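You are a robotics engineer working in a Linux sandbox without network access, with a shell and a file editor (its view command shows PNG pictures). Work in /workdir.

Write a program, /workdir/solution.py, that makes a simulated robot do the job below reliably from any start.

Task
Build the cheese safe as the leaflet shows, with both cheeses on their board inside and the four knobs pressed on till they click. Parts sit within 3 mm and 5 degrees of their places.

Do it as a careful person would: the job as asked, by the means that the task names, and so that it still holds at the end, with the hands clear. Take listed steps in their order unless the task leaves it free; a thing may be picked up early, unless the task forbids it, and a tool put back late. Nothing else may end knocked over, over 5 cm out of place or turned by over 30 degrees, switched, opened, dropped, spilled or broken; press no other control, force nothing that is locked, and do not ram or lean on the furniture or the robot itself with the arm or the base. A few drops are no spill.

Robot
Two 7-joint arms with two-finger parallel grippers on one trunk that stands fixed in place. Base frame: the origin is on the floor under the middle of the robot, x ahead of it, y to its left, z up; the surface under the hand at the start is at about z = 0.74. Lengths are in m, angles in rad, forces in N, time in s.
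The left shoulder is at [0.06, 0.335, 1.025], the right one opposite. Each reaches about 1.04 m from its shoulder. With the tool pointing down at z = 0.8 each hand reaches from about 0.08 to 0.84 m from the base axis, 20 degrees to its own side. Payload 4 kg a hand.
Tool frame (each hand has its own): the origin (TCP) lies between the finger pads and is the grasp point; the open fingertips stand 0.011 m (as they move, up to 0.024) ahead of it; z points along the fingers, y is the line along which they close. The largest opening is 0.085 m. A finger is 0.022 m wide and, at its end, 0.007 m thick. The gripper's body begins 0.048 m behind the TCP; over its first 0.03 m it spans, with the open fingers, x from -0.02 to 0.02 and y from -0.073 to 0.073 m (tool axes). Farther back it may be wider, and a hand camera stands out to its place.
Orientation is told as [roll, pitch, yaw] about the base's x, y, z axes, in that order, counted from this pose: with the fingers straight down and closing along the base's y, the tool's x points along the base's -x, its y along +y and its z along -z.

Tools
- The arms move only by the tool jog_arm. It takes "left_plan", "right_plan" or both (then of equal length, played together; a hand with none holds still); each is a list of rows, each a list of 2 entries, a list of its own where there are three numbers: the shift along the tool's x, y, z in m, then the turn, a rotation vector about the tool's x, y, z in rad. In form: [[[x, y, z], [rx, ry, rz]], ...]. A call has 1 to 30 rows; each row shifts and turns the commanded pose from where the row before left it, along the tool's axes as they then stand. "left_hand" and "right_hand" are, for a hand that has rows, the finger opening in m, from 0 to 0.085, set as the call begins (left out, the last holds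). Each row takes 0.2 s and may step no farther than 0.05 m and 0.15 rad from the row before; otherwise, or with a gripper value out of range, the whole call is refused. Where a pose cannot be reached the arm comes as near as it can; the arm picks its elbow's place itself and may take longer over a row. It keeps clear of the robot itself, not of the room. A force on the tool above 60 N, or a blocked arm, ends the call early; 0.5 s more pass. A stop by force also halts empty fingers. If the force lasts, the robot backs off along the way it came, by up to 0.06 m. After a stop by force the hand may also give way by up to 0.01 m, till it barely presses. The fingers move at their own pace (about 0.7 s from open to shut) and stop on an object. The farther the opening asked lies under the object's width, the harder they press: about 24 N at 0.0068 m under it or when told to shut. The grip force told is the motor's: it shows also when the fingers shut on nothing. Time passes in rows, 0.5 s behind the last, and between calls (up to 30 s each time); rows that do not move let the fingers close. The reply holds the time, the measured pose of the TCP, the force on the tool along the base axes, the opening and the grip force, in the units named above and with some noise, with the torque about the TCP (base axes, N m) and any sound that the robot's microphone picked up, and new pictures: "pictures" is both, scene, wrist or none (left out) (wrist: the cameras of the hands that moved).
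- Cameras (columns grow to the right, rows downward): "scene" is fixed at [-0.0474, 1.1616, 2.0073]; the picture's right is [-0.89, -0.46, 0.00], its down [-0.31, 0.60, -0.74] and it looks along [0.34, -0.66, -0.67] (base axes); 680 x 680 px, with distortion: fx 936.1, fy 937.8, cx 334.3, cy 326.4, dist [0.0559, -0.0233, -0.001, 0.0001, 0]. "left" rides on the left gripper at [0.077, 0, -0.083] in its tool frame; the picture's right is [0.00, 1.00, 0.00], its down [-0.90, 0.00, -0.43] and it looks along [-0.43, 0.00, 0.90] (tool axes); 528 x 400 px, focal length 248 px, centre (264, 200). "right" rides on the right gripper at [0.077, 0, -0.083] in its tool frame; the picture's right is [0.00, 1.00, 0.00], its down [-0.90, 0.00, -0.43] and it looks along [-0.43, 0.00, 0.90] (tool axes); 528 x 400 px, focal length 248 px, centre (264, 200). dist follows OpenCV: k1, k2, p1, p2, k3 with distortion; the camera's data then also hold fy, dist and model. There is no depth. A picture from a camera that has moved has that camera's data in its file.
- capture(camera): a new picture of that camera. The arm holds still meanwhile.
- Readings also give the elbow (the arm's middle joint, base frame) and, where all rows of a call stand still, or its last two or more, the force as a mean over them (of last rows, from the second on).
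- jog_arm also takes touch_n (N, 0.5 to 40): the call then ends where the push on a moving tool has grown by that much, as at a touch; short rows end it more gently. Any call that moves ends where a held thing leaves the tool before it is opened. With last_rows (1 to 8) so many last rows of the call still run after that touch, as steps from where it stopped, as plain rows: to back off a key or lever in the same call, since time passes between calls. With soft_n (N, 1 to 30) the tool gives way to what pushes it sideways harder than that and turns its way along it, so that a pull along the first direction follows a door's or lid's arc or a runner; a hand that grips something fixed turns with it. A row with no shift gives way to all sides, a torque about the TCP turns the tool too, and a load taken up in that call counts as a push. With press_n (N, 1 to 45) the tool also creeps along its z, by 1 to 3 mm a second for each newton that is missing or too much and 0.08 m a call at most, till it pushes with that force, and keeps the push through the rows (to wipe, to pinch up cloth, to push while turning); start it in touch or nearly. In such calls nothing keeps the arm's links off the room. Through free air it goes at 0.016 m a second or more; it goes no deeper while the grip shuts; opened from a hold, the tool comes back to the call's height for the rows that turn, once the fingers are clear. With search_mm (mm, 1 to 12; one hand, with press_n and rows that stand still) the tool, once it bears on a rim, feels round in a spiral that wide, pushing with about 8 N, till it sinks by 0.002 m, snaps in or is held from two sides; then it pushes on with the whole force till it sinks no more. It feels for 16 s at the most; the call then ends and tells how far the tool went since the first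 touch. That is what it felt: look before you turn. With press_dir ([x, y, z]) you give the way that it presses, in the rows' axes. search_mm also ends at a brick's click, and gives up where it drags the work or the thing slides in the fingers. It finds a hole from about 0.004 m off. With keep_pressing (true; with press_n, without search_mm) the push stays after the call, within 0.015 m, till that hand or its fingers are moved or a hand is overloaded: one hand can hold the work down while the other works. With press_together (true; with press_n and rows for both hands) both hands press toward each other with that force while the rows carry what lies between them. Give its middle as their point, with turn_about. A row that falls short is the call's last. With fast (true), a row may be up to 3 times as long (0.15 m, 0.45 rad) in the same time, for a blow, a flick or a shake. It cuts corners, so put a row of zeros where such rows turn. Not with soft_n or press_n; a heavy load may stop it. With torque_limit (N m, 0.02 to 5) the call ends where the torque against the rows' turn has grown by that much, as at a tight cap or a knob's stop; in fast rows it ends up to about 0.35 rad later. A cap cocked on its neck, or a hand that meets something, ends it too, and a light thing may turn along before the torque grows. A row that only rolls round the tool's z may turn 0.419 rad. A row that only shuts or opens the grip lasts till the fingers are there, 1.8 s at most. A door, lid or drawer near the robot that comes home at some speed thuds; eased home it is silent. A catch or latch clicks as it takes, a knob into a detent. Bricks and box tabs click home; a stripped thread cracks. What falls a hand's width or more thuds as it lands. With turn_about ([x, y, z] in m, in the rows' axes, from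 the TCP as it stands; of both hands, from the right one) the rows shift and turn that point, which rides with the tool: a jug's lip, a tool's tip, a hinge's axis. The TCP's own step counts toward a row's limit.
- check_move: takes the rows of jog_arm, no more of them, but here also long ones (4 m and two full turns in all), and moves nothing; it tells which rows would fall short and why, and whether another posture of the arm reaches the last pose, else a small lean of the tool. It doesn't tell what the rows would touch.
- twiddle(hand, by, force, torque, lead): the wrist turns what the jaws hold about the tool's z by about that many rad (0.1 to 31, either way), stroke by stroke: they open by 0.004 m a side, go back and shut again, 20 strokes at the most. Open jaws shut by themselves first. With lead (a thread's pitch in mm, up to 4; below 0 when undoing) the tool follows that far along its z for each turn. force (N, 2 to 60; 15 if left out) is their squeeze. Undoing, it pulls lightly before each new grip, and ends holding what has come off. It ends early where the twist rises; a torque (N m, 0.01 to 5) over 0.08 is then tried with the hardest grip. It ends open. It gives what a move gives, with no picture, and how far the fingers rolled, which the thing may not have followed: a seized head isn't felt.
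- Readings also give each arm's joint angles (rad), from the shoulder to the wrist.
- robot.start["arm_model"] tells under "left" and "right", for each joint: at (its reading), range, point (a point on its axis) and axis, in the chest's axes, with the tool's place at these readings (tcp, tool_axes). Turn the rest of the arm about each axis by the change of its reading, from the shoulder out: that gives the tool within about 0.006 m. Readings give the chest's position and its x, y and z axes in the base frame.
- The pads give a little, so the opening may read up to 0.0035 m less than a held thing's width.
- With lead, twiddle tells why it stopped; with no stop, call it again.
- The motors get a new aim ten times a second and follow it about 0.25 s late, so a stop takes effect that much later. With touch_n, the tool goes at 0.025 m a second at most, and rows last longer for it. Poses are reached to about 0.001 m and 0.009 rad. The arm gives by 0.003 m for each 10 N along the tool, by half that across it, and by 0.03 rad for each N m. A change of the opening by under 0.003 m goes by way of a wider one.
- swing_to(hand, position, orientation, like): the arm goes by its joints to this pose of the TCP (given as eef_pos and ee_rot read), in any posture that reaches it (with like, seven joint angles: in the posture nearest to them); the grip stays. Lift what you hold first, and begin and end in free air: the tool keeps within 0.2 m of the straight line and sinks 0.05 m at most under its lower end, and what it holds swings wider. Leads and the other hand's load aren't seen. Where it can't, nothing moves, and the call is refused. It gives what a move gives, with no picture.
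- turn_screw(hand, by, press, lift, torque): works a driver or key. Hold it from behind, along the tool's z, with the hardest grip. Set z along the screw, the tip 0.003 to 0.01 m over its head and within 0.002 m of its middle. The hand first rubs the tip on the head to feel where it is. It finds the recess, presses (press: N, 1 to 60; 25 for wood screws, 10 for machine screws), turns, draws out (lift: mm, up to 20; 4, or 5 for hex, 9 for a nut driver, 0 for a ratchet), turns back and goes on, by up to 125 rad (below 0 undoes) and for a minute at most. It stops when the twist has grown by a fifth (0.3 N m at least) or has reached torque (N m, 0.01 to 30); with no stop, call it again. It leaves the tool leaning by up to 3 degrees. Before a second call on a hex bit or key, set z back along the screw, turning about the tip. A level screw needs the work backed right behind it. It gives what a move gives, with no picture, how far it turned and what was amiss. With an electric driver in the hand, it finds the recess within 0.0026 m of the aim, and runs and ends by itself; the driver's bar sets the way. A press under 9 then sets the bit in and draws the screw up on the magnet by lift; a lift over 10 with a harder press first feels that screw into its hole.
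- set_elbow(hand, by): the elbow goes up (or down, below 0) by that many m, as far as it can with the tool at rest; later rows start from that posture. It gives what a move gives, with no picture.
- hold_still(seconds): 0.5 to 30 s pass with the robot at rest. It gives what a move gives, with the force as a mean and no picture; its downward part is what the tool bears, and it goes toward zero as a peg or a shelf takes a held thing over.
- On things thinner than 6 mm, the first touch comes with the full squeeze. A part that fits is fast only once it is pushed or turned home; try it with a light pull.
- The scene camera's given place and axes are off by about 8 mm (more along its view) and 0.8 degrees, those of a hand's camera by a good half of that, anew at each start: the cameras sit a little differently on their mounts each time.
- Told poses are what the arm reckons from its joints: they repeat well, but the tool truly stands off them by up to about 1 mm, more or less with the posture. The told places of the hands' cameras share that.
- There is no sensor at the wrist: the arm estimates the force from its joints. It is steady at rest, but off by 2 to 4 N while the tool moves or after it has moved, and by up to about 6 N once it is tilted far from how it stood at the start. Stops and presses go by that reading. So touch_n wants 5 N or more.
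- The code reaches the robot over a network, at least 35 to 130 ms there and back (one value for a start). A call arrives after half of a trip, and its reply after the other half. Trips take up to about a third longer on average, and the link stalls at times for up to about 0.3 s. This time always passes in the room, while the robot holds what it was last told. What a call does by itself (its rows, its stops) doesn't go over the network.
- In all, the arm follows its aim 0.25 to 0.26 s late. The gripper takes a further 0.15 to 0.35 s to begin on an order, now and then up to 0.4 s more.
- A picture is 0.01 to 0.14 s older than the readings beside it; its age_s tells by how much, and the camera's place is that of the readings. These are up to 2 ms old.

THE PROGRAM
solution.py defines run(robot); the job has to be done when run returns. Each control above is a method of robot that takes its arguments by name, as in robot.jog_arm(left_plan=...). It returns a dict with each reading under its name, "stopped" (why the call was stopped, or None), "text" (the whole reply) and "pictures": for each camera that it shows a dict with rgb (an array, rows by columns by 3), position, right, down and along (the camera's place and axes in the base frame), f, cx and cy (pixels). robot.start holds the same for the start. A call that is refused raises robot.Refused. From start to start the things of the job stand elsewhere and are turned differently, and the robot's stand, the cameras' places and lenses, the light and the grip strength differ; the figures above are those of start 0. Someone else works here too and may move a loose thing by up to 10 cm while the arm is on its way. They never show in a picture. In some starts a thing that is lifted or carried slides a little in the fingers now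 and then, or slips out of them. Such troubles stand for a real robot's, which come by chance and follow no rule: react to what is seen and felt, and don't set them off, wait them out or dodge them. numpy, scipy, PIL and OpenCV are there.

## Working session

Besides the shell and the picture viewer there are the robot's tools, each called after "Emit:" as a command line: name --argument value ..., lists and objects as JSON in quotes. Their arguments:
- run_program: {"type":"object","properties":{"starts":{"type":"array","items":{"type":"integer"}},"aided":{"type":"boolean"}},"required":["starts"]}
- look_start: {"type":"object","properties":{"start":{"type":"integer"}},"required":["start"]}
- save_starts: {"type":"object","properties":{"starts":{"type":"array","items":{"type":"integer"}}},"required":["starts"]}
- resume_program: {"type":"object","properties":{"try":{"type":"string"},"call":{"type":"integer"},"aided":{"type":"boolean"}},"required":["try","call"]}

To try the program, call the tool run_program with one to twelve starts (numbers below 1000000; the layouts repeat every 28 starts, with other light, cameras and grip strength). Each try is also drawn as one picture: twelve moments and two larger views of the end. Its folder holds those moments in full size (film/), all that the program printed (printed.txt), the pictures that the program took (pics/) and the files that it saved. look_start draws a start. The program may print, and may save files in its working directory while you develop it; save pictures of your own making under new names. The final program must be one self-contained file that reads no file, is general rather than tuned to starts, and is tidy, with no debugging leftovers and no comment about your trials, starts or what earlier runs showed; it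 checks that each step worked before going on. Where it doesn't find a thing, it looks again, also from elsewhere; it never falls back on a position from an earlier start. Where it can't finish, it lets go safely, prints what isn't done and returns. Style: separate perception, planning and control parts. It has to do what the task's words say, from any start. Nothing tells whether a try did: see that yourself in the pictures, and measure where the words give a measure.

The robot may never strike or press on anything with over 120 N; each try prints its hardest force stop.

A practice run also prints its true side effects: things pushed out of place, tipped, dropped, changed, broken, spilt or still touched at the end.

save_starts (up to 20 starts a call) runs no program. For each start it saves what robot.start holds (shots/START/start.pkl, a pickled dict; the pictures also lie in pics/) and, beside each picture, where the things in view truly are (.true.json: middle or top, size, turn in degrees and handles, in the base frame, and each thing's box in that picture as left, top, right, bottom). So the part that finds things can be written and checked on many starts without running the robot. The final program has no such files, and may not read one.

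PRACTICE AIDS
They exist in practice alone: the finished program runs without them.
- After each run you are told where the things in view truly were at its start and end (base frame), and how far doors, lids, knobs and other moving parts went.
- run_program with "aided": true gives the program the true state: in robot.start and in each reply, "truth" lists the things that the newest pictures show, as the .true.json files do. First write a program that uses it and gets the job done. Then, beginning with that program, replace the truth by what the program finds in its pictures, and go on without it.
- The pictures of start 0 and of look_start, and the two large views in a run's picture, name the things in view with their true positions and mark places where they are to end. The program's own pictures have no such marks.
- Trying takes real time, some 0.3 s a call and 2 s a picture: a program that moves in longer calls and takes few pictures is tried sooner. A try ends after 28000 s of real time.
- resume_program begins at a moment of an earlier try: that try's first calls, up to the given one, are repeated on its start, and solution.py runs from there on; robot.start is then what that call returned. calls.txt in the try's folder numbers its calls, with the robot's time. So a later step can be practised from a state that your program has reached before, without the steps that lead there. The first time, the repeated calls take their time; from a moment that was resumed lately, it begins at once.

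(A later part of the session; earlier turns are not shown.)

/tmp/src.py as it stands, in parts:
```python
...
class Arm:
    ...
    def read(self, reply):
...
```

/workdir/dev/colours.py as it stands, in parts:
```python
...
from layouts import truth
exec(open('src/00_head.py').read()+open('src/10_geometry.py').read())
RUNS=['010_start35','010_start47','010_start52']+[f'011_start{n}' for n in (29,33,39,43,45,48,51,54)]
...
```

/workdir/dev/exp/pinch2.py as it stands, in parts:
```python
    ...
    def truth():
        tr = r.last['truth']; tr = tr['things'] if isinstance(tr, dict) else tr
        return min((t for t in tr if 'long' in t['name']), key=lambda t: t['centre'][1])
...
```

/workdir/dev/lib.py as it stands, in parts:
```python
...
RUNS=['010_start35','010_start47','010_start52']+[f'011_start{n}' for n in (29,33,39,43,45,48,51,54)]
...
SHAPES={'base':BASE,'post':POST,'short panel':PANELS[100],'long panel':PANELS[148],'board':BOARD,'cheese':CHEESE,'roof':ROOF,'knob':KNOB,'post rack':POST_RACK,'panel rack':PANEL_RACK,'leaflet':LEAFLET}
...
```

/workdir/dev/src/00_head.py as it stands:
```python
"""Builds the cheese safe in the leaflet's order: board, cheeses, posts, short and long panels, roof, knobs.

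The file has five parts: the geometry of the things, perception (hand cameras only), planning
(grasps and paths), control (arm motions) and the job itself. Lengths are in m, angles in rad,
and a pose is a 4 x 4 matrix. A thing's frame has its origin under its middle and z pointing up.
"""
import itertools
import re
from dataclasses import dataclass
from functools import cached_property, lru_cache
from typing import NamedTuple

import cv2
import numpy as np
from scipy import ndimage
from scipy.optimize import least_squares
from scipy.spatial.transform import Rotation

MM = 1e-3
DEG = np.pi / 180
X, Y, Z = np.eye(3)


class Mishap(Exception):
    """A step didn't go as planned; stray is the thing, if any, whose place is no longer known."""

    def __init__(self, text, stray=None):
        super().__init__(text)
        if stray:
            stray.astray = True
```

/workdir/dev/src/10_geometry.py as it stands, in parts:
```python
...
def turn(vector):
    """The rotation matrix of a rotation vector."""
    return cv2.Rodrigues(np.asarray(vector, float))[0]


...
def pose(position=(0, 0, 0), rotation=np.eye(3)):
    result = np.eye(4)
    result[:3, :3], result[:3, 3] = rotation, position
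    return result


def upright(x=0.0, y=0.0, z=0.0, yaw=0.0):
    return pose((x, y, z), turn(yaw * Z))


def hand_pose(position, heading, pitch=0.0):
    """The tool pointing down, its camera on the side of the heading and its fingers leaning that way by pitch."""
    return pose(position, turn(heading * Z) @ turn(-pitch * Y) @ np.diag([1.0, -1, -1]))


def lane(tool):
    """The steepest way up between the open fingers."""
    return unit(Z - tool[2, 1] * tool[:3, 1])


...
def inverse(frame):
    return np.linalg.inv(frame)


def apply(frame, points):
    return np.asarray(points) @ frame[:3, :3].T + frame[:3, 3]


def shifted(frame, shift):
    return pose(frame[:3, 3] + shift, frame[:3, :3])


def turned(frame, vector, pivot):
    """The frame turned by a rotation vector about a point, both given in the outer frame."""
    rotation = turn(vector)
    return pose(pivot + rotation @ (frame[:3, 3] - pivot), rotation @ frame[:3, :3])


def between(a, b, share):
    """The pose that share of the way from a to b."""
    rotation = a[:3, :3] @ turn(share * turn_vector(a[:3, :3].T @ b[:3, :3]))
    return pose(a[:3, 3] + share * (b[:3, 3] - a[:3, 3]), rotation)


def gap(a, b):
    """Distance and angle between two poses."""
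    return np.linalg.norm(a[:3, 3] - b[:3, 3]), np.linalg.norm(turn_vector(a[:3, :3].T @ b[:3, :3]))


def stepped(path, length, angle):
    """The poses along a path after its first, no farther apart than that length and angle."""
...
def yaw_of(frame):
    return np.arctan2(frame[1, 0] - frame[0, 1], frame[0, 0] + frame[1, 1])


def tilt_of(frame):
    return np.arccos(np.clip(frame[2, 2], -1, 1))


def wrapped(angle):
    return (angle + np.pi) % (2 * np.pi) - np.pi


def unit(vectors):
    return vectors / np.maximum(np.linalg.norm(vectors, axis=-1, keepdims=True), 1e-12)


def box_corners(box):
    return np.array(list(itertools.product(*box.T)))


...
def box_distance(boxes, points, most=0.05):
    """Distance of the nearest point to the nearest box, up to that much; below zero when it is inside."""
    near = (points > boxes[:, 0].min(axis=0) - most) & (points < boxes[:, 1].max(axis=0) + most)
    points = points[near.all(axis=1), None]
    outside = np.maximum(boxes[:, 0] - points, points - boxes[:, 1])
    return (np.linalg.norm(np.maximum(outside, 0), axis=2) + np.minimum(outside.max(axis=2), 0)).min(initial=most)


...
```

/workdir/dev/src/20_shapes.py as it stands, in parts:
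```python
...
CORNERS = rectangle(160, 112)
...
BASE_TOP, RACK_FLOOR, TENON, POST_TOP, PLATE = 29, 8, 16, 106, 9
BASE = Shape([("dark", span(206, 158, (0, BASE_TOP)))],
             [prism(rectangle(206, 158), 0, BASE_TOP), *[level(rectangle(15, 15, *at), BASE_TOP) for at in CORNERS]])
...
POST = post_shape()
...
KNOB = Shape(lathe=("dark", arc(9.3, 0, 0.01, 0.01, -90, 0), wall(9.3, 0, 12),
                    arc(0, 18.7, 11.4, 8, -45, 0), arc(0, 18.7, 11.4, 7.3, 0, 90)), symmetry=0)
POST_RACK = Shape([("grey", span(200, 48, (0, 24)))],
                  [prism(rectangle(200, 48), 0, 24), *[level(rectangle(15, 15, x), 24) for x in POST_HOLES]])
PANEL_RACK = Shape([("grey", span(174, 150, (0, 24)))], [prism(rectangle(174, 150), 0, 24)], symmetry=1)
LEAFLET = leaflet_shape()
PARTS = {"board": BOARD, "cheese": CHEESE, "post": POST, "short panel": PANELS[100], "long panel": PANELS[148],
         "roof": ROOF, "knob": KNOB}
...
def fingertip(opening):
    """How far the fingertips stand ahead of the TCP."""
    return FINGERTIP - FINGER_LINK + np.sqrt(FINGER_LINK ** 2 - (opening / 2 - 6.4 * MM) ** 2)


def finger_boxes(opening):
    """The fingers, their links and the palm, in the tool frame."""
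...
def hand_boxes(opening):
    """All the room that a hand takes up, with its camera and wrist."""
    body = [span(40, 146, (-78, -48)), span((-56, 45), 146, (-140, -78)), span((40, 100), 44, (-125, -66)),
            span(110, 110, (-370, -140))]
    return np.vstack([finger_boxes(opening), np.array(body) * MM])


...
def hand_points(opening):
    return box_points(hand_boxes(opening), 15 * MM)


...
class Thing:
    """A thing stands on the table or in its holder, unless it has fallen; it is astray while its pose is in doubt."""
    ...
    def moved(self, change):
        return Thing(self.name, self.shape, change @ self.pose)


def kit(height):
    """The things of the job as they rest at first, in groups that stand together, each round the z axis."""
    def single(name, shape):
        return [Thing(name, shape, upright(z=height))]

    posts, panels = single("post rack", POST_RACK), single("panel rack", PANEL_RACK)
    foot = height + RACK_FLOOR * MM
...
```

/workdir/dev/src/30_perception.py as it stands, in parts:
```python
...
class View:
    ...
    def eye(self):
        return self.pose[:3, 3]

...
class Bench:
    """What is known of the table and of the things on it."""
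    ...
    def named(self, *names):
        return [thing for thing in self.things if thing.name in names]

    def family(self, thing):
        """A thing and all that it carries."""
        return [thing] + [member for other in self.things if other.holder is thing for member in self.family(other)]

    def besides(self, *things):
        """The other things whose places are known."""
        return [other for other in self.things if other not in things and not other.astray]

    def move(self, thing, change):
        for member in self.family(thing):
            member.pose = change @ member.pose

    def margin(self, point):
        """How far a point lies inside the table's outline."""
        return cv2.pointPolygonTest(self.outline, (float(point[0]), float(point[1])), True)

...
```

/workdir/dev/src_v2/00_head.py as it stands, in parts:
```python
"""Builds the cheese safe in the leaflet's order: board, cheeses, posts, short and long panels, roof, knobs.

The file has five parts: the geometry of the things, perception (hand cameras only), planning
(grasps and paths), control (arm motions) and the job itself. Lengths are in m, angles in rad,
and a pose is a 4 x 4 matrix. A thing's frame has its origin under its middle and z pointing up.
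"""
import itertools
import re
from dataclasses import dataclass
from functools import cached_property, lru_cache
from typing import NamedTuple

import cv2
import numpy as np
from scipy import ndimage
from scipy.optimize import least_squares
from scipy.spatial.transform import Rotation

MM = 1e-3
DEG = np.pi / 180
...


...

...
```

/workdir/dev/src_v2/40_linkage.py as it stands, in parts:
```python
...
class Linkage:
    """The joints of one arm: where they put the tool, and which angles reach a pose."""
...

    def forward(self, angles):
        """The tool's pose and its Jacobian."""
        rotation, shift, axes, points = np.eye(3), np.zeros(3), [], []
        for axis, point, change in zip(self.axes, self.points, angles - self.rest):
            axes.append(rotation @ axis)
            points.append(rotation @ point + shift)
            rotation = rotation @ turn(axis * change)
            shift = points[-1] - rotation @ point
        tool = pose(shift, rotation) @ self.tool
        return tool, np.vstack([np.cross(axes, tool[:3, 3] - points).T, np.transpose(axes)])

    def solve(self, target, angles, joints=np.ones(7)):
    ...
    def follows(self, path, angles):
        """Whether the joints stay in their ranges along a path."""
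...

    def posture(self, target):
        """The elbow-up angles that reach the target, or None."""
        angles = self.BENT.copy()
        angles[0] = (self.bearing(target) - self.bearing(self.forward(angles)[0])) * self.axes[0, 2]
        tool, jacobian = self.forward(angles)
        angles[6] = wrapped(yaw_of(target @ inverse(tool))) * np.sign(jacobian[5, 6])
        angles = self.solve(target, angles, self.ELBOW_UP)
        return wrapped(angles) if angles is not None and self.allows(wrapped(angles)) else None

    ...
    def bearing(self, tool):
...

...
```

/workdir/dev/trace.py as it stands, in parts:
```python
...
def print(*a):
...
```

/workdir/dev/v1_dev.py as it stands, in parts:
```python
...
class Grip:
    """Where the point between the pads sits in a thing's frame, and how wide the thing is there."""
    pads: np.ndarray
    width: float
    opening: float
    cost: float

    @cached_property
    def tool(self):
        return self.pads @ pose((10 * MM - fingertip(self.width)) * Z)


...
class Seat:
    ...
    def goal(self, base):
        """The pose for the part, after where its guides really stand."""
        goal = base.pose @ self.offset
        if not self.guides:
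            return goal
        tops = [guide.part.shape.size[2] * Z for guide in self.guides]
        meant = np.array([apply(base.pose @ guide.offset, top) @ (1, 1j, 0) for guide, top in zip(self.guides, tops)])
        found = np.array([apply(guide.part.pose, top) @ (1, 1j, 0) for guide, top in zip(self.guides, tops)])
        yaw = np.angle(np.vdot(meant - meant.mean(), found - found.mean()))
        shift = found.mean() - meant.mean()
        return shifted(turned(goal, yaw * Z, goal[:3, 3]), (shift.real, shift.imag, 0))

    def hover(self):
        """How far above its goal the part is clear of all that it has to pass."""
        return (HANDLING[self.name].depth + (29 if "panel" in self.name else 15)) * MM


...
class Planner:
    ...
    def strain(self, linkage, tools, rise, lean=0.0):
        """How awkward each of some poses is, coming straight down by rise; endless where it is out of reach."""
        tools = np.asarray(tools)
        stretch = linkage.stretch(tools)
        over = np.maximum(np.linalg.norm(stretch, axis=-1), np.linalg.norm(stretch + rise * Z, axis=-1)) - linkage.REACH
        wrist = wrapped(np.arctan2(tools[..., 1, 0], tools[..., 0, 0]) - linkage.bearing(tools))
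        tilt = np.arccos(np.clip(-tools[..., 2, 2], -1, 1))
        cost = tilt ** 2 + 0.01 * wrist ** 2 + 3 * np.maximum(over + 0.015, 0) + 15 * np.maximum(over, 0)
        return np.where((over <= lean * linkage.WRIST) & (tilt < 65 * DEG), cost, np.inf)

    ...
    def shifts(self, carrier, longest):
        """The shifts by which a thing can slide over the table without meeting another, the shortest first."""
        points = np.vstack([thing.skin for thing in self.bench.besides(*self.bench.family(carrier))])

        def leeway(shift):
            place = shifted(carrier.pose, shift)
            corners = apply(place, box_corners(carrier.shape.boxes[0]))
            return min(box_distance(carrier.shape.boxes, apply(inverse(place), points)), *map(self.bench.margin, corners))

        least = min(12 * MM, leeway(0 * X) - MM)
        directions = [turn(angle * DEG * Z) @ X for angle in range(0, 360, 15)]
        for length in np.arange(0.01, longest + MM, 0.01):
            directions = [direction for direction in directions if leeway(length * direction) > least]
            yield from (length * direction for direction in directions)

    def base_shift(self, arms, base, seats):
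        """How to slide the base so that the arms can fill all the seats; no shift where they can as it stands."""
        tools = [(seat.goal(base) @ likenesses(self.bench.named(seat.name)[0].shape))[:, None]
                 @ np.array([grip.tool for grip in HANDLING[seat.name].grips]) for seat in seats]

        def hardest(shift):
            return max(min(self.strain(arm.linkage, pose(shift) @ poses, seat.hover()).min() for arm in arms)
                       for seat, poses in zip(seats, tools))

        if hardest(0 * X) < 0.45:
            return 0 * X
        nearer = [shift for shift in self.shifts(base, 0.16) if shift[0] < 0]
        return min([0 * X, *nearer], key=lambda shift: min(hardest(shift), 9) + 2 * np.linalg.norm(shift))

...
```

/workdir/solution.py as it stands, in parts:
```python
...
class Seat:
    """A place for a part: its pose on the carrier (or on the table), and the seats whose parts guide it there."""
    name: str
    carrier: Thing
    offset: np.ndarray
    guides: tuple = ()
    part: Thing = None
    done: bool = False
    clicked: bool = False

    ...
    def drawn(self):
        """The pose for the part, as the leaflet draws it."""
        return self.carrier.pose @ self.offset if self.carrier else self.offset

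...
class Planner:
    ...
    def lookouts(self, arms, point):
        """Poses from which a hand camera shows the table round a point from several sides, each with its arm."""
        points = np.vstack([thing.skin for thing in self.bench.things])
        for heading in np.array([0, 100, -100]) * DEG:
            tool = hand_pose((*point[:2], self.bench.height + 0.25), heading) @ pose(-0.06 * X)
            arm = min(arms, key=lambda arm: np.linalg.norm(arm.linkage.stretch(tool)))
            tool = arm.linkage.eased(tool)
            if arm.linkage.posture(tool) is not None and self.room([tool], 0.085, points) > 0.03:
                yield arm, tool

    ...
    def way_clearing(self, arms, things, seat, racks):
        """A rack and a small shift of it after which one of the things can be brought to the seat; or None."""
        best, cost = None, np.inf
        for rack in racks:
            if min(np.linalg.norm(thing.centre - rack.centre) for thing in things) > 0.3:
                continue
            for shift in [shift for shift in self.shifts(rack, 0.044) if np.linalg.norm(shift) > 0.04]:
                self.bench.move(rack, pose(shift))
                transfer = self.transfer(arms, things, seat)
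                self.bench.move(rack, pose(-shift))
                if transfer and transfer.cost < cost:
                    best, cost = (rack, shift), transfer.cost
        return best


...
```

```bash
cd /workdir/dev; python - <<'E'
def sub(f,a,b):
    s=open(f).read();assert s.count(a)==1,(f,a);open(f,'w').write(s.replace(a,b))
f='src/40_linkage.py'
sub(f,'''    def forward(self, angles):
        """The tool's pose and its Jacobian."""
''','''    def chain(self, angles):
        """The tool's pose, and the axis and a point of each joint."""
''')
sub(f,'''        tool = pose(shift, rotation) @ self.tool
        return tool, np.vstack([np.cross(axes, tool[:3, 3] - points).T, np.transpose(axes)])
''','''        return pose(shift, rotation) @ self.tool, np.array(axes), np.array(points)

    def forward(self, angles):
        """The tool's pose and its Jacobian."""
        tool, axes, points = self.chain(angles)
        return tool, np.vstack([np.cross(axes, tool[:3, 3] - points).T, axes.T])

    def bones(self, angles):
        """Points along the arm, from the elbow to the back of the fingers."""
        tool, _, points = self.chain(angles)
        return np.vstack([np.linspace(points[3], points[5], 8), np.linspace(points[5], apply(tool, -0.06 * Z), 8)])
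''')
sub(f,'''        """The elbow-up angles that reach the target, or None."""
''','''        """The elbow-up angles that reach the target, or None."""
        if np.linalg.norm(self.stretch(target)) > self.REACH + 2 * MM:
            return None
''')
E
cat > src/45_planner.py <<'E'


@dataclass(eq=False)
class Grip:
    """Where the point between the pads sits in a thing's frame, and how wide the thing is there.

    A pinch takes a panel's rail from the flat side, with one fingertip down on the gauze; outward is
    the way along the tool's y to the other finger. For other grips it is zero.
    """
    pads: np.ndarray
    width: float
    opening: float
    cost: float = 0.0
    outward: int = 0

    @cached_property
    def tool(self):
        return self.pads @ inverse(pads_in_tool(self.width))

    @cached_property
    def onset(self):
        """Where the tool is brought with open fingers; for a pinch just off the panel, with the outer finger ahead."""
        if not self.outward:
            return self.tool
        return turned(self.tool @ pose(-6 * MM * Z), self.outward * 7 * DEG * self.tool[:3, 0], apply(self.pads, 4 * MM * Z))


def pads_in_tool(width):
    return pose((fingertip(width) - 10 * MM) * Z)


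@dataclass(eq=False)
class Handling:
    """How a kind of part is gripped and how deep it goes into its seat; the measures are in mm."""
    name: str
    heights: tuple
    widths: tuple
    spare: float
    depth: float
    steepest: float = 60
    lean: float = 0

    def spread(self, heights, pitches, back=0.0, frame=np.eye(4)):
        """Grips at headings all round a part; the later heights and the pitches that hide its foot cost more."""
        grips = []
        for (index, width), pitch, height in itertools.product(enumerate(self.widths), pitches, heights):
            pads = hand_pose(height * MM * Z, 2 * np.pi * index / len(self.widths), pitch * DEG) @ pose(-back * MM * Z)
            cost = max(pitch - self.steepest, 0) / 20 + 0.2 * heights.index(height) + back / 20
            grips.append(Grip(frame @ pads, width * MM, (width + self.spare) * MM, cost))
        return grips

    @cached_property
    def grips(self):
        """The grips by which the part goes into its seat."""
        return self.spread(self.heights, range(-40, 61, 5))

    @cached_property
    def rescues(self):
        """The grips by which it is taken up after a fall; those for posts and panels leave the top to the other hand."""
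        shape = PARTS[self.name]
        if shape is POST:
            plain = replace(self, steepest=180)
            return [grip for back in (0, 3) for grip in plain.spread((42, 32), np.r_[-130:-45:10, 50:135:10], back)]
        if "panel" not in self.name:
            return self.spread(self.heights, range(-40, 66, 5), 4.5) + self.grips
        length, grips = shape.size[0], []
        rails = [(np.array([x, 0, 6 * MM]), -Z) for x in (0, -0.25 * length, 0.25 * length)]
        rails += [(np.array([side * (length / 2 - 6 * MM), 0, 25 * MM]), side * X) for side in (-1, 1)]
        for index, (point, out) in enumerate(rails):
            for face, way in itertools.product((Y, -Y), (1, -1)):
                across = np.c_[np.cross(way * out, face), way * out, face]
                grips.append(Grip(pose(point - 9 * MM * face, across), 12 * MM, 18 * MM, 0.8 + 0.15 * min(index, 3), way))
            for way, pitch, deep in itertools.product((1, -1), (-25, 0, 25), (6, 0)):
                edgeways = np.c_[np.cross(way * Y, -out), way * Y, -out] @ turn(pitch * DEG * Y)
                grips.append(Grip(pose(point - deep * MM * out, edgeways), 6 * MM, 22 * MM, 0.2 * (deep == 0)))
        return grips


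HANDLING = {handling.name: handling for handling in (
    Handling("board", heights=(22, 26), widths=(44, 14) * 2, spare=24, depth=5),
    Handling("cheese", heights=(13.5, 17), widths=(44.5,) * 24, spare=22, depth=0),
    Handling("post", heights=(78, 88), widths=(22,) * 4, spare=14, depth=TENON, steepest=15),
    Handling("short panel", heights=(68, 80), widths=(6, 6), spare=16, depth=90, steepest=5, lean=13 * DEG),
    Handling("long panel", heights=(68, 80), widths=(6, 6), spare=16, depth=90, steepest=5, lean=13 * DEG),
    Handling("roof", heights=(25, 32), widths=(32,) * 24, spare=24, depth=21),
    Handling("knob", heights=(14, 18), widths=(23,) * 24, spare=22, depth=12))}


@dataclass(eq=False)
class Seat:
    """A place for a part: its pose on the carrier (or on the table), and the seats whose parts guide it there."""
    name: str
    carrier: Thing
    offset: np.ndarray
    guides: tuple = ()
    part: Thing = None
    done: bool = False
    clicked: bool = False

    @property
    def drawn(self):
        """The pose for the part, as the leaflet draws it."""
        return self.carrier.pose @ self.offset if self.carrier else self.offset

    @property
    def goal(self):
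        """The pose for the part, after where its guides really stand."""
        goal, guides = self.drawn, [guide for guide in self.guides if guide.part]
        if not guides:
            return goal
        tops = [guide.part.shape.size[2] * Z for guide in guides]
        meant = np.array([apply(guide.drawn, top) @ (1, 1j, 0) for guide, top in zip(guides, tops)])
        found = np.array([apply(guide.part.pose, top) @ (1, 1j, 0) for guide, top in zip(guides, tops)])
        yaw = np.angle(np.vdot(meant - meant.mean(), found - found.mean()))
        shift = found.mean() - meant.mean()
        return shifted(turned(goal, yaw * Z, goal[:3, 3]), (shift.real, shift.imag, 0))

    @property
    def spins(self):
        """The turns about the upright with which the part may sit here."""
        ways = PARTS[self.name].symmetry if self.carrier else 0
        ways = 4 if self.carrier and self.carrier.shape is POST_RACK else ways
        return np.linspace(0, 2 * np.pi, ways or 24, endpoint=False)

    def spun(self, spin):
        goal = self.goal
        return turned(goal, spin * Z, apply(goal, PARTS[self.name].centre))

    @property
    def depth(self):
        """How far the part goes in."""
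        if not self.carrier:
            return 0
        return (HANDLING[self.name].depth if self.carrier.shape is BASE else TENON) * MM

    @property
    def hover(self):
        """How far above its goal the part is clear of all that it has to pass."""
        return self.depth + (29 if self.guides and "panel" in self.name else 15) * MM

    def holds(self, part, distance=2.5 * MM, angle=4 * DEG):
        """Whether a part is in this place."""
        error, shape = inverse(self.goal) @ part.pose, part.shape
        twisted = abs(wrapped(shape.symmetry * yaw_of(error))) / max(shape.symmetry, 1)
        return np.linalg.norm(apply(error, shape.centre) - shape.centre) < distance and max(tilt_of(error), twisted) < angle


def leaflet_seats(base):
    """The seats in the order of the leaflet's steps; within a step, the farthest comes first."""
    def seat(name, x, y, z, yaw=0.0, guides=()):
        return Seat(name, base, upright(x * MM, y * MM, z * MM, yaw), tuple(guides))

    def panel(name, index):
        ends = posts[index - 1], posts[index]
        return seat(name, *(CORNERS[index - 1] + CORNERS[index]) / 2, BASE_TOP, (index + 1) * np.pi / 2, ends)

    eaves = BASE_TOP - TENON + POST_TOP
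    board = [seat("board", 0, 0, BASE_TOP)]
    cheeses = [seat("cheese", x, 0, BASE_TOP + 8, guides=board) for x in (-34, 34)]
    posts = [seat("post", *at, BASE_TOP - TENON, index * np.pi / 2) for index, at in enumerate(CORNERS)]
    knobs = [seat("knob", *at, eaves + PLATE, guides=[post]) for at, post in zip(CORNERS, posts)]
    steps = [board, cheeses, posts, [panel("short panel", 0), panel("short panel", 2)],
             [panel("long panel", 1), panel("long panel", 3)], [seat("roof", 0, 0, eaves, guides=posts)], knobs]
    return [seat for step in steps for seat in sorted(step, key=lambda seat: -seat.drawn[0, 3])]


@dataclass
class Pick:
    """Which arm takes which thing by which grip."""
    cost: float
    arm: "Arm"
    thing: Thing
    grip: Grip


@dataclass
class Transfer(Pick):
    """A pick and the seat that it leads to; with a giver, the other arm hands the thing over at the meeting pose."""
    seat: Seat
    spin: float
    giver: Pick = None
    meeting: np.ndarray = None


class Load(NamedTuple):
    """A thing in the hand, its pose in the tool frame, the grip that was meant, and its pose before it was taken."""
    thing: Thing
    hold: np.ndarray
    grip: Grip
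    origin: np.ndarray

    @property
    def actual(self):
        """The grip as it is now."""
        return replace(self.grip, pads=inverse(self.hold) @ pads_in_tool(self.grip.width), outward=0)


class Relief:
    """How high the table and the things on it stand, on a grid; the things are widened by a margin."""

    CELL = 5 * MM
    CORNER = np.array([-0.5, -1.5])

    def __init__(self, floor, points, margin):
        heights = np.full((400, 600), floor)
        np.maximum.at(heights, self.cells(points), points[:, 2])
        reach = 2 * round(margin / self.CELL) + 1
        self.heights = cv2.dilate(heights, cv2.getStructuringElement(cv2.MORPH_ELLIPSE, (reach, reach)))

    def cells(self, points):
        return tuple(np.clip(((points[:, :2] - self.CORNER) / self.CELL).astype(int), 0, (399, 599)).T)

    def depth(self, points):
        """How far the points have to rise to be above it all."""
        return np.max(self.heights[self.cells(points)] - points[:, 2])


class Paths:
    """Finds ways for the hands among the things on the bench."""

    CLEAR = 20 * MM
    SAG = 20 * MM

    def __init__(self, bench):
        self.bench = bench

    def points(self, *without):
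        return np.vstack([thing.skin for thing in self.bench.besides(*without)])

    def relief(self, *without):
        return Relief(self.bench.height, self.points(*without), self.CLEAR)

    def route(self, linkage, angles, start, end, opening, load=None):
        """A path that crosses just over all things on the way, and one that comes down from there to the end; or None.

        A load is kept low, so that it doesn't fall far, but with room under it to slide in the fingers.
        """
        relief, body, lowest = self.relief(load and load.thing), hand_points(opening), 0
        if not load and gap(start, end)[0] > 0.1:
            lowest = max(start[2, 3], end[2, 3], self.points(*self.bench.named("leaflet"))[:, 2].max() + 0.05)

        def height(tool):
            eased = linkage.eased(tool)
            sunk = relief.depth(apply(eased @ load.hold, load.thing.shape.skin)) + self.SAG if load else -np.inf
            return max(tool[2, 3] + max(relief.depth(apply(eased, body)), sunk) + self.CLEAR, lowest)

        least = yaw_of(end @ inverse(start))
        for spin in (least, least - np.copysign(2 * np.pi, least)):
            unspun = turned(end, -spin * Z, end[:3, 3])
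            count = int(max(gap(start, end)[0] / 0.02, (abs(spin) + gap(start, unspun)[1]) / 0.13)) + 1
            across = [between(start, unspun, share) for share in np.linspace(0, 1, count + 1)]
            across = [turned(tool, spin * Z * index / count, tool[:3, 3]) for index, tool in enumerate(across)]
            heights = ndimage.maximum_filter1d([height(tool) for tool in across], 3)
            heights[[0, -1]] = np.maximum(heights[[0, -1]], (start[2, 3], end[2, 3]))
            heights = np.max(heights - 0.025 * np.abs(np.subtract.outer(*[np.arange(count + 1)] * 2)), axis=1)
            across = [shifted(tool, (z - tool[2, 3]) * Z) for tool, z in zip(across, heights)]
            over, down = ([linkage.eased(tool) for tool in stepped(leg, 0.04, 0.14)] for leg in ([start, *across], [across[-1], end]))
            if linkage.follows(over + down, angles):
                return over, down
        return None

    def lookouts(self, arms, point):
        """Poses from which a hand camera shows the table round a point from several sides, each with its arm."""
        relief, found = self.relief(), []
        for heading in np.array([0, 115, -115]) * DEG:
            tool = hand_pose((*point[:2], self.bench.height + 0.2), heading) @ pose(0.05 * X)
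            arm = min(arms, key=lambda arm: np.linalg.norm(arm.linkage.stretch(tool)))
            tool = shifted(tool, max(relief.depth(apply(arm.linkage.eased(tool), hand_points(0.085))) + 0.05, 0) * Z)
            if arm.linkage.posture(arm.linkage.eased(tool)) is not None:
                found.append((arm, arm.linkage.eased(tool)))
        return sorted(found, key=lambda lookout: lookout[0].outward)

    def watchpost(self, watcher, worker, point):
        """A pose from which one arm's camera shows the flat side of what the other holds, about a point; or None."""
        relief, bones, best, merit = self.relief(), worker.linkage.bones(worker.angles), None, 0
        for heading, pitch in itertools.product(range(-165, 181, 15), (55, 40)):
            tool = hand_pose(point, heading * DEG, pitch * DEG) @ pose(-0.22 * Z)
            facing, angles = abs(tool[:3, 2] @ worker.tool[:3, 1]), watcher.linkage.posture(tool)
            if angles is not None and facing > 0.35 and relief.depth(apply(tool, hand_points(0.085))) < -0.04:
                apart = cdist(watcher.linkage.bones(angles), bones).min()
                if apart > 0.2 and facing + 4 * min(apart, 0.26) > merit:
                    best, merit = tool, facing + 4 * min(apart, 0.26)
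        return best


class Planner(Paths):
    """Chooses arms, grips and the places by way of which a part gets to its seat."""

    DRAW = 25 * MM
    REACH_IN = 60 * MM

    def strain(self, linkage, tools, rise, lean=0.0):
        """How awkward each of some poses is, coming straight down by rise; endless where it is out of reach."""
        stretch = linkage.stretch(tools)
        over = np.maximum(np.linalg.norm(stretch, axis=-1), np.linalg.norm(stretch + rise * Z, axis=-1)) - linkage.REACH
        wrist = wrapped(np.arctan2(tools[..., 1, 0], tools[..., 0, 0]) - linkage.bearing(tools))
        tilt = np.arccos(np.clip(-tools[..., 2, 2], -1, 1))
        cost = tilt ** 2 + 0.01 * wrist ** 2 + 3 * np.maximum(over + 0.015, 0) + 15 * np.maximum(over, 0)
        possible = (over <= lean * linkage.WRIST) & (tilt < 66 * DEG) & (np.abs(tools[..., 2, 1]) < 0.8)
        return np.where(possible, cost + 2 * tools[..., 2, 1] ** 2, np.inf)

    def taking(self, arm, thing, grips):
        """The strain of taking a thing by each of some grips."""
        tools = thing.pose @ np.array([grip.tool for grip in grips])
        return self.strain(arm.linkage, tools, self.DRAW, HANDLING[thing.name].lean) + [grip.cost for grip in grips]

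    def setting(self, arm, seat, grips, hover):
        """The strain of filling a seat, for each of its spins and each of some grips."""
        places = np.array([seat.spun(spin) for spin in seat.spins])
        return self.strain(arm.linkage, places[:, None] @ np.array([grip.tool for grip in grips]), hover)

    def crowding(self, arm, thing, place, grip, rise, holder):
        """A cost for how near the hand comes to things on its way down to a grip; endless where it can't go."""
        linkage, tool, boxes = arm.linkage, place @ grip.onset, hand_boxes(grip.opening)
        tools = [linkage.eased(shifted(tool, up * lane(tool))) for up in (0, 0.012, 0.025, 0.05, 0.08, 0.12, 0.17)]
        corners = np.vstack([box_corners(box) for box in (*boxes, *finger_boxes(grip.width)[:2])])
        if apply(tools[0], corners)[:, 2].min() < self.bench.height + MM:
            return np.inf
        close = np.vstack([apply(place, thing.shape.skin), *([holder.skin] if holder else [])])
        others, room = self.points(thing, holder), 12 * MM
        for index, frame in enumerate(map(inverse, tools)):
            room = box_distance(boxes, apply(frame, others), room)
            if room < 2 * MM or index < 3 and box_distance(boxes, apply(frame, close), 2 * MM) < MM:
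                return np.inf
        if linkage.posture(tools[0]) is None or linkage.posture(linkage.eased(shifted(tool, rise * Z))) is None:
            return np.inf
        return (12 * MM - room) ** 2 * 4e3

    def transfer(self, arms, things, seat, grips, hover=None):
        """The easiest way for one arm to bring one of the things, which are alike, to a seat; None if there is none."""
        hover, options, known, best = seat.hover if hover is None else hover, [], {}, None
        for arm, thing in itertools.product(arms, things):
            costs = self.setting(arm, seat, grips, hover) + self.taking(arm, thing, grips)
            options += [Transfer(costs[row, column], arm, thing, grips[column], seat, spin)
                        for row, spin in enumerate(seat.spins) for column in np.flatnonzero(np.isfinite(costs[row]))]

        def crowding(option, place, rise, holder):
            key = option.arm, option.thing, tuple((place @ option.grip.tool)[:3].round(3).ravel() + 0)
            if key not in known:
                known[key] = self.crowding(option.arm, option.thing, place, option.grip, rise, holder)
            return known[key]

        for option in sorted(options, key=lambda option: option.cost):
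            if best and option.cost >= best.cost:
                break
            option.cost += crowding(option, option.thing.pose, self.DRAW, option.thing.holder)
            if np.isfinite(option.cost):
                option.cost += crowding(option, seat.spun(option.spin), hover, seat.carrier)
            if option.cost < (best.cost if best else np.inf):
                best = option
        return best

    def picks(self, arm, thing, grips):
        """The easiest few ways for an arm to take a thing up."""
        costs = self.taking(arm, thing, grips)
        picks = (Pick(costs[index] + self.crowding(arm, thing, thing.pose, grips[index], self.DRAW, thing.holder),
                      arm, thing, grips[index]) for index in np.argsort(costs) if np.isfinite(costs[index]))
        return easiest(picks)

    def placings(self, arm, thing, seat, grips):
        """The easiest few ways for an arm that has a thing in its hand to put it into a seat."""
        costs, spins = self.setting(arm, seat, grips, seat.hover) + [grip.cost for grip in grips], seat.spins
        cells = [cell for cell in zip(*np.unravel_index(np.argsort(costs, axis=None), costs.shape)) if np.isfinite(costs[cell])]
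        return easiest(Transfer(costs[row, at] + self.crowding(arm, thing, seat.spun(spins[row]), grips[at], seat.hover, seat.carrier),
                                arm, thing, grips[at], seat, spins[row]) for row, at in cells)

    def meeting(self, giver, taker):
        """A pose in free air, as low as may be, at which one hand can take a thing from the other; or None."""
        left, right = (pick.grip.tool for pick in sorted((giver, taker), key=lambda pick: -pick.arm.outward))
        coming = [taker.grip.tool @ pose(-back * Z) for back in (0, self.REACH_IN / 2, self.REACH_IN)]
        for tool in coming:
            fingers = apply(inverse(giver.grip.tool) @ tool, hand_points(taker.grip.opening))
            if box_distance(hand_boxes(giver.grip.opening), fingers) < 12 * MM:
                return None
        ahead, across = unit(left[:3, 2] + right[:3, 2]), unit(left[:3, 2] - right[:3, 2])
        own = pose((left[:3, 3] + right[:3, 3]) / 2, np.c_[np.cross(across, ahead), across, ahead])
        hands = [(giver.arm, giver.grip.tool), (taker.arm, coming[0]), (taker.arm, coming[-1])]
        body = np.vstack([giver.thing.shape.skin, *[apply(tool, hand_points(0.04)) for _, tool in hands]])
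        relief, options = self.relief(giver.thing), []
        for x, y, heading, lean in itertools.product((0.45, 0.53, 0.61), (-0.12, 0, 0.12), (0, -0.4, 0.4), (0.2, 0.6, 1.0)):
            place = hand_pose((x, y, 1), heading, lean) @ inverse(own)
            place = shifted(place, (relief.depth(apply(place, body)) + 0.05) * Z)
            strain = sum(np.linalg.norm(arm.linkage.stretch(place @ tool)) for arm, tool in hands)
            options.append((place[2, 3] + 0.05 * abs(heading) + 0.1 * abs(strain - 1.5), place))
        for _, place in sorted(options, key=lambda option: option[0]):
            postures = [arm.linkage.posture(place @ tool) for arm, tool in hands]
            if all(angles is not None and abs(angles[5]) < 1.85 and abs(angles[6]) < 2.6 for angles in postures):
                return place
        return None

    def handover(self, arms, thing, seat):
        """The easiest way for one arm to take a thing up and for the other to bring it to a seat; or None."""
        handling, pairs = HANDLING[thing.name], []
        for giver, taker in itertools.permutations(arms):
            picks = self.picks(giver, thing, handling.rescues)
            pairs += itertools.product(picks, self.placings(taker, thing, seat, handling.grips) if picks else ())
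        for pick, placing in sorted(pairs, key=lambda pair: pair[0].cost + pair[1].cost):
            if (meeting := self.meeting(pick, placing)) is not None:
                return replace(placing, cost=pick.cost + placing.cost, giver=pick, meeting=meeting)
        return None

    def rack_seats(self, thing):
        """The free places for a part in its rack."""
        racks = {rack.name: rack for rack in self.bench.things}
        seats = [Seat(part.name, racks[part.holder.name], part.pose) for group in kit(0) for part in group[1:]]
        return [seat for seat in seats if seat.name == thing.name
                and not any(seat.holds(other, 15 * MM, np.pi) for other in self.bench.besides(thing) if other.name == thing.name)]

    def table_seats(self, thing, attitude):
        """Some handy places on the table with room round them, for a thing that is turned like that."""
        shape, radius = thing.shape, np.linalg.norm(thing.shape.size) / 2
        spots = np.array(list(itertools.product(np.arange(0.35, 0.85, 0.02), np.arange(-0.6, 0.6, 0.02))))
        room = np.minimum(cKDTree(self.points(thing)[:, :2]).query(spots)[0], list(map(self.bench.margin, spots))) - radius
        costs = np.where(room > 10 * MM, np.linalg.norm(spots - (0.5, 0), axis=1) - 5 * np.minimum(room, 0.05), np.inf)
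        resting = pose(rotation=attitude[:3, :3]) @ pose(-shape.centre)
        height, seats = self.bench.height - apply(resting, shape.skin)[:, 2].min(), []
        while len(seats) < 6 and np.isfinite(costs.min()):
            spot = spots[costs.argmin()]
            seats.append(Seat(thing.name, None, shifted(resting, (*spot, height))))
            costs[np.linalg.norm(spots - spot, axis=1) < 0.1] = np.inf
        return seats

    def stowage(self, arm, load):
        """How to put the thing in the hand aside; None if there is no room."""
        thing, slender = load.thing, load.thing.shape is POST or "panel" in load.thing.name
        standing = self.rack_seats(thing) if slender else self.table_seats(thing, np.eye(4))
        for seats in (standing, self.table_seats(thing, load.origin)):
            placings = [placing for seat in seats for placing in self.placings(arm, thing, seat, [load.actual])]
            if placings:
                return min(placings, key=lambda placing: placing.cost)
        return None

    def first_move(self, arms, thing, seat, relays=2):
        """How to begin bringing a thing to a seat, if need be by way of its rack, the other hand or the table; or None."""
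        handling, racked = HANDLING[thing.name], self.rack_seats(thing)
        if tilt_of(thing.pose) < 30 * DEG and (plan := self.transfer(arms, [thing], seat, handling.grips)):
            return plan
        if thing.holder or not any(self.picks(arm, thing, handling.rescues) for arm in arms):
            return None
        for target in [seat, *racked] if racked else ():
            if plan := self.handover(arms, thing, target):
                return plan
        attitudes = [np.eye(4)] * (relays > 0 and not racked) + [thing.pose] * (relays > 1 and thing.fallen)
        for attitude in attitudes:
            for spare in self.table_seats(thing, attitude):
                if plan := self.transfer(arms, [thing], spare, handling.rescues):
                    with thing.supposed(spare.spun(plan.spin)):
                        if self.first_move(arms, thing, seat, int(attitude is thing.pose)):
                            return plan
        return None

    def rescue(self, arms, thing, seat):
        """The first move for a thing that lies about, whichever way up it is best regarded; or None."""
        plans = []
        for label in (thing.pose, thing.pose @ thing.shape.flip)[:1 + (thing.shape.reversible and thing.fallen)]:
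            with thing.supposed(label):
                if plan := self.first_move(arms, thing, seat):
                    plans.append((plan.cost + 2 * (plan.seat is not seat) + tilt_of(plan.seat.goal), label, plan))
        _, thing.pose, plan = min(plans, key=lambda entry: entry[0], default=(0, thing.pose, None))
        return plan

    def shifts(self, carrier, longest):
        """The shifts by which a thing can slide over the table without meeting another, the shortest first."""
        points = self.points(*self.bench.family(carrier))

        def leeway(shift):
            place = shifted(carrier.pose, shift)
            corners = apply(place, box_corners(carrier.shape.boxes[0]))
            return min(box_distance(carrier.shape.boxes, apply(inverse(place), points)), *map(self.bench.margin, corners))

        least = min(12 * MM, leeway(0 * X) - MM)
        directions = [turn(angle * DEG * Z) @ X for angle in range(0, 360, 15)]
        for length in np.linspace(0, longest, round(longest / 0.01) + 1)[1:]:
            directions = [direction for direction in directions if leeway(length * direction) > least]
            yield from (length * direction for direction in directions)

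    def base_shift(self, arms, base, seats):
        """How to slide the base so that the arms can fill all the seats; no shift where they can as it stands."""
        tools = [np.array([seat.spun(spin) for spin in seat.spins])[:, None]
                 @ np.array([grip.tool for grip in HANDLING[seat.name].grips]) for seat in seats]

        def hardest(shift):
            return max(min(self.strain(arm.linkage, pose(shift) @ poses, seat.hover).min() for arm in arms)
                       for seat, poses in zip(seats, tools))

        if hardest(0 * X) < 0.45:
            return 0 * X
        nearer = [shift for shift in self.shifts(base, 0.16) if shift[0] < 0]
        return min([0 * X, *nearer], key=lambda shift: min(hardest(shift), 9) + 2 * np.linalg.norm(shift))

    def way_clearing(self, arms, things, seat, racks):
        """A rack and a small shift of it after which one of the things can be brought to the seat; or None."""
        best, cost = None, np.inf
        for rack in racks:
            if min(np.linalg.norm(thing.centre - rack.centre) for thing in things) > 0.3:
                continue
            for shift in [shift for shift in self.shifts(rack, 0.044) if np.linalg.norm(shift) > 0.04]:
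                self.bench.move(rack, pose(shift))
                transfer = self.transfer(arms, things, seat, HANDLING[seat.name].grips)
                self.bench.move(rack, pose(-shift))
                if transfer and transfer.cost < cost:
                    best, cost = (rack, shift), transfer.cost
        return best


def easiest(options, count=10):
    """The first few options that are possible at all, by their cost."""
    possible = (option for option in options if np.isfinite(option.cost))
    return sorted(itertools.islice(possible, count), key=lambda option: option.cost)
E
python - <<'E'
def sub(f,a,b):
    s=open(f).read();assert s.count(a)==1,(f,a);open(f,'w').write(s.replace(a,b))
sub('src/00_head.py','from dataclasses import dataclass\n','from contextlib import contextmanager\nfrom dataclasses import dataclass, replace\n')
sub('src/00_head.py','from scipy.spatial.transform','from scipy.spatial import cKDTree\nfrom scipy.spatial.distance import cdist\nfrom scipy.spatial.transform')
sub('src/20_shapes.py','''        return Thing(self.name, self.shape, change @ self.pose)
''','''        return Thing(self.name, self.shape, change @ self.pose)

    @contextmanager
    def supposed(self, place):
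        """Has the thing at another pose for a while."""
        real, self.pose = self.pose, place
        yield
        self.pose = real
''')
sub('src/45_planner.py','''        attitudes = [np.eye(4)] * (relays > 0 and not racked) + [thing.pose] * (relays > 1 and thing.fallen)
        for attitude in attitudes:
''','''        for attitude, rest in [(np.eye(4), 0)] * (relays > 0 and not racked) + [(thing.pose, 1)] * (relays > 1 and thing.fallen):
''')
sub('src/45_planner.py','int(attitude is thing.pose)','rest')
E
cat > p1.py <<'E'
# offline: plan the whole job on the true layouts
from lib import *
import sys,os
NAMES={'cheese safe base':'base','corner post':'post','short gauze panel':'short panel','long gauze panel':'long panel','cheese board':'board','small goat cheese':'cheese','cheese safe roof':'roof','wooden knob':'knob'}
def bench_of(s):
    B=Bench();B.outline=np.array([[.35,-.9],[1.15,-.9],[1.15,.7],[.35,.7]],np.float32)
    for t in truth(s):
        n=NAMES[t['name']];B.things.append(Thing(n,SHAPES[n],upright(*t['centre'][:2],t['foot_top_z'][0],t['yaw']*DEG)))
    P=B.named('post');c=np.mean([p.centre for p in P],0);d=max((p.centre-c for p in P),key=np.linalg.norm)
    r=Thing('post rack',POST_RACK,upright(*c[:2],.74,np.arctan2(d[1],d[0])));B.things.append(r)
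    for p in P:p.holder=r
    P=B.named('short panel','long panel');c=np.mean([p.centre for p in P],0);d=B.named('long panel')[0].centre-B.named('short panel')[0].centre
    r=Thing('panel rack',PANEL_RACK,upright(*c[:2],.74,np.arctan2(d[1],d[0])-np.pi/2));B.things.append(r)
    for p in P:p.holder=r
    for r in RUNS:
        if int(r.split('start')[1])%28==s:
            T,B.outline=pickle.load(open(f'/tmp/bench_{r}.pkl','rb'))
            B.things=[t for t in B.things if t.name!='knob']+[Thing(n,{'knob':KNOB,'leaflet':LEAFLET}[n],p) for n,p in T if n in('knob','leaflet')]
    return B
class A:
    def __init__(s,st,side):
        s.side=side;s.outward=1 if side=='left' else -1;s.linkage=Linkage(st['arm_model'][side],pose(st['chest position'],np.array(st['chest axes']).T))
def pitch(g): return np.degrees(np.arcsin(g.pads[2,0]))
def walk(s,visit):
    st=pickle.load(open(f'/workdir/shots/{s}/start.pkl','rb'));arms=[A(st,'left'),A(st,'right')];B=bench_of(s);P=Planner(B);base=B.named('base')[0];out=[];t0=time.time()
    seats=leaflet_seats(base)
    for seat in seats:
            G=HANDLING[seat.name].grips
            if seat is seats[1]:
                sh=P.base_shift(arms,base,seats[1:]);B.move(base,pose(sh));out.append(str((sh[:2]*1e3).round()) if sh.any() else '')
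            free=[t for t in B.named(seat.name) if t not in B.family(base)]
            if not free: continue
            T=P.transfer(arms,free,seat,G)
            if T is None:
                w=P.way_clearing(arms,free,seat,B.named('panel rack','post rack'))
                if w: B.move(w[0],pose(w[1]));out.append(f'[{w[0].name} {(w[1]*1e3).round()}]');T=P.transfer(arms,free,seat,G)
            if T is None: out.append(seat.name[:2]+':NONE');th=free[0]
            else: th=T.thing;out.append(visit(P,arms,T))
            th.pose=seat.goal;th.holder=base;seat.part=th
    print(s,' '.join(o for o in out if o),f'{time.time()-t0:.0f}s',flush=True)
def visit(P,arms,T):
    th,seat=T.thing,T.seat;L=T.arm.linkage;a=L.eased(shifted(th.pose@T.grip.tool,P.DRAW*Z));b=shifted(seat.spun(T.spin)@T.grip.tool,seat.hover*Z)
    r=P.route(L,L.posture(a),a,b,T.grip.width,Load(th,inverse(T.grip.tool),T.grip,th.pose));w=''
    if r and 'panel' in th.name:
        T.arm.tool=r[0][-1];T.arm.angles=L.posture(b)
        with th.supposed(b@inverse(T.grip.tool)):
            t=P.watchpost([x for x in arms if x is not T.arm][0],T.arm,th.centre-0.02*Z)
        w='!W' if t is None else f'w{abs(t[:3,2]@b[:3,1])*10:.0f}'
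    return f'{seat.name[0]}{T.arm.side[0]}{pitch(T.grip):.0f}'+('s' if T.grip.pads[2,3]>HANDLING[seat.name].heights[0]*MM+1e-4 else '')+(f'({T.cost:.1f})' if T.cost>.8 else '')+('' if r else '!R')+w
if __name__=='__main__':
  for s in map(int,sys.argv[1:]): walk(s,visit)
E
export OMP_NUM_THREADS=1; (python p1.py $(seq 0 2 27) > /tmp/a.txt 2>&1 & python p1.py $(seq 1 2 27) > /tmp/b.txt 2>&1; wait); cat /tmp/a.txt /tmp/b.txt | sort -n
```

```text
0 br0 cr0 cr15s pr0 pr0 pl0 pl0 sr0w8 sr0w8 lr0w8 lr0w8 rl0 kl10 kl0 kl15 7s
1 br0 [-58. -16.] cr0 cr5 pr0 pr0 pr-5 pl0 sr0w6 sr0w8 lr0w8 lr0(0.8)w8 rr10 kr0 kr0 kr0 kl15 19s
2 br0 cr0 cr0 pr0 pr0 pr0 pr0 sr0w6 sr0w8 lr0w8 lr0w8 rr10 kr0 kl10 kl20s 7s
3 br0 cr0 cr5 pr0 pr0 pr0 pr0 sr0w8 sr0w8 lr0w8 lr0w8 rr5 kr0 kr5 kl15 7s
4 br0 cr0 cr0 pl0 pr0 pr0 pl0 sr0w8 sr0w8 lr0w8 lr0w8 rl0 kl0 kl5 kl5 9s
5 br0 cr0 cr0 pr0 pr0 pl0 pr0 sr0w8 sr0w8 lr0w8 lr0w8 rl0 kr0 kl0 kl0 kl0 25s
6 br0 cr0 cr15s pr0 pr0 pl0 pr0 sr0w8 sr0w8 lr0w8 lr0w8 rl5 kl5 kl20s kl30s(0.9) 4s
7 br0 cr0 cr10 pr0 pr0 pr0 pr0 sr0w7 sr0w8 lr0w8 lr0w8 rr10 kr0 kr-5 kr20s kl5 7s
8 br0 cr0 cr5 pr5 pr0 pr0 pr0 sr0w8 sr0w8 lr-15w8 lr0w8 rr10 kr15 kl35s(1.1) kl10 4s
9 br0 cr0 cr10 pr0 pr0 pr0 pr0 sr0w8 sr0w8 lr0w8 lr0w8 rr5 kl5 kr15 kl0 11s
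10 br0 cr0 cr0 pr0 pr0 pr0 pr0 sr0w8 sr0w8 lr0w8 lr0w8 rr5 kl15 kl20s kl10 7s
11 bl0 cr0 cr0 pr0 pl0 pr0 pr0 sr0w8 sr0w8 lr0w8 lr0w8 rl0 kl0 kl0 kl0 kr-5 36s
12 br0 cr0 cr5 pr0 pr0 pr0 pl0 sr0w8 sr0w8 lr0w8 lr0w8 rr5 kl10 kr10 kl0 10s
13 br0 cr0 cr0 pr0 pr0 pr0 pr0 sr0w8 sr0w8 lr0w7 lr0w8 rl5 kr15 kl15 kl0 10s
14 br0 cr0 cr0 pl0 pr0 pl0 pl0 sr5w8 sr0w8 lr0w8 lr0w8 rl0 kl0 kl5 kl10 11s
15 br5 cr0 cr0 pr0 pr0 pr5 pl0 sr0w8 sr0w8 lr0w8 lr0(1.0)w8 rl0 kl5 kl15 kl0 kl20s 9s
16 br0 cr0 cr0 pr0 pr0 pr0 pr0 sr0w7 sr0w8 lr0w8 lr0w8 rr5 kr10 kl10 kl10 9s
17 br0 [-77. -21.] cr5 cr15s pr0 pr0 pr0 pr0 sr0w7 sr0w8 lr0w8 lr0w8 rr5 kr10 kr15 kl15 kl0 15s
18 br0 cr0 cr15s pr0 pl10 pr-5 pl0 sr0w8 sr-10w8 lr-30s(0.8)w8 lr0w8 rl10 kl25s kl10 kl10 7s
19 br0 cr0 [panel rack [-43.  11.   0.]] cr25s pr0 pr0 pr0 pr0 sr0w8 sr0w8 lr0w7 lr0w8 rl5 kr5 kl0 kl10 kl0 19s
20 br0 cr0 cr0 pr0 pr0 pr0 pr0 sr0w8 sr0w8 lr0w6 lr0w8 rr0 kr25s kl5 kl25s kl20s 7s
21 br0 cr0 cr0 pr0 pr0 pr0 pr0 sr0w7 sr0w8 lr0w8 lr0w8 rr0 kr5 kl10 kl15 6s
22 br0 cr0 cr0 pr5 pr0 pl0 pr0 sr0w8 sr0w8 lr0w8 lr0w8 rl0 kr5 kl10 kl0 13s
23 br0 cr0 cr0 pr0 pr0 pl0 pl0 sr0w8 sr0w8 lr0w8 lr0w8 rl5 kr5 kl0 kl0 kl0 27s
24 br5 [-126.  -34.] cr0 cr5 pr0 pr0 pr0 pr0 sr0w7 sr0w8 lr0w8 lr0w8 rl15 kl30s(0.9) kl15 kl15 kl35(1.0) 13s
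25 br0 cr0 cr0 pr0 pr0 pl0 pr0 sr0w8 sr0w8 lr0w8 lr5w8 rl5 kr0 kr5 kl0 13s
26 br0 cr0 cr35s(1.1) pr0 pr0 pr0 pr0 sr0w7 sr0w8 lr0w8 lr0w8 rl15 kr10 kl15 kl10 kl25 6s
27 br0 cr0 cr0 pr0 pr0 pr0 pl0 sr0w8 sr0w8 lr0w8 lr0w8 rl0 kl10 kl15 kl0 11s
```

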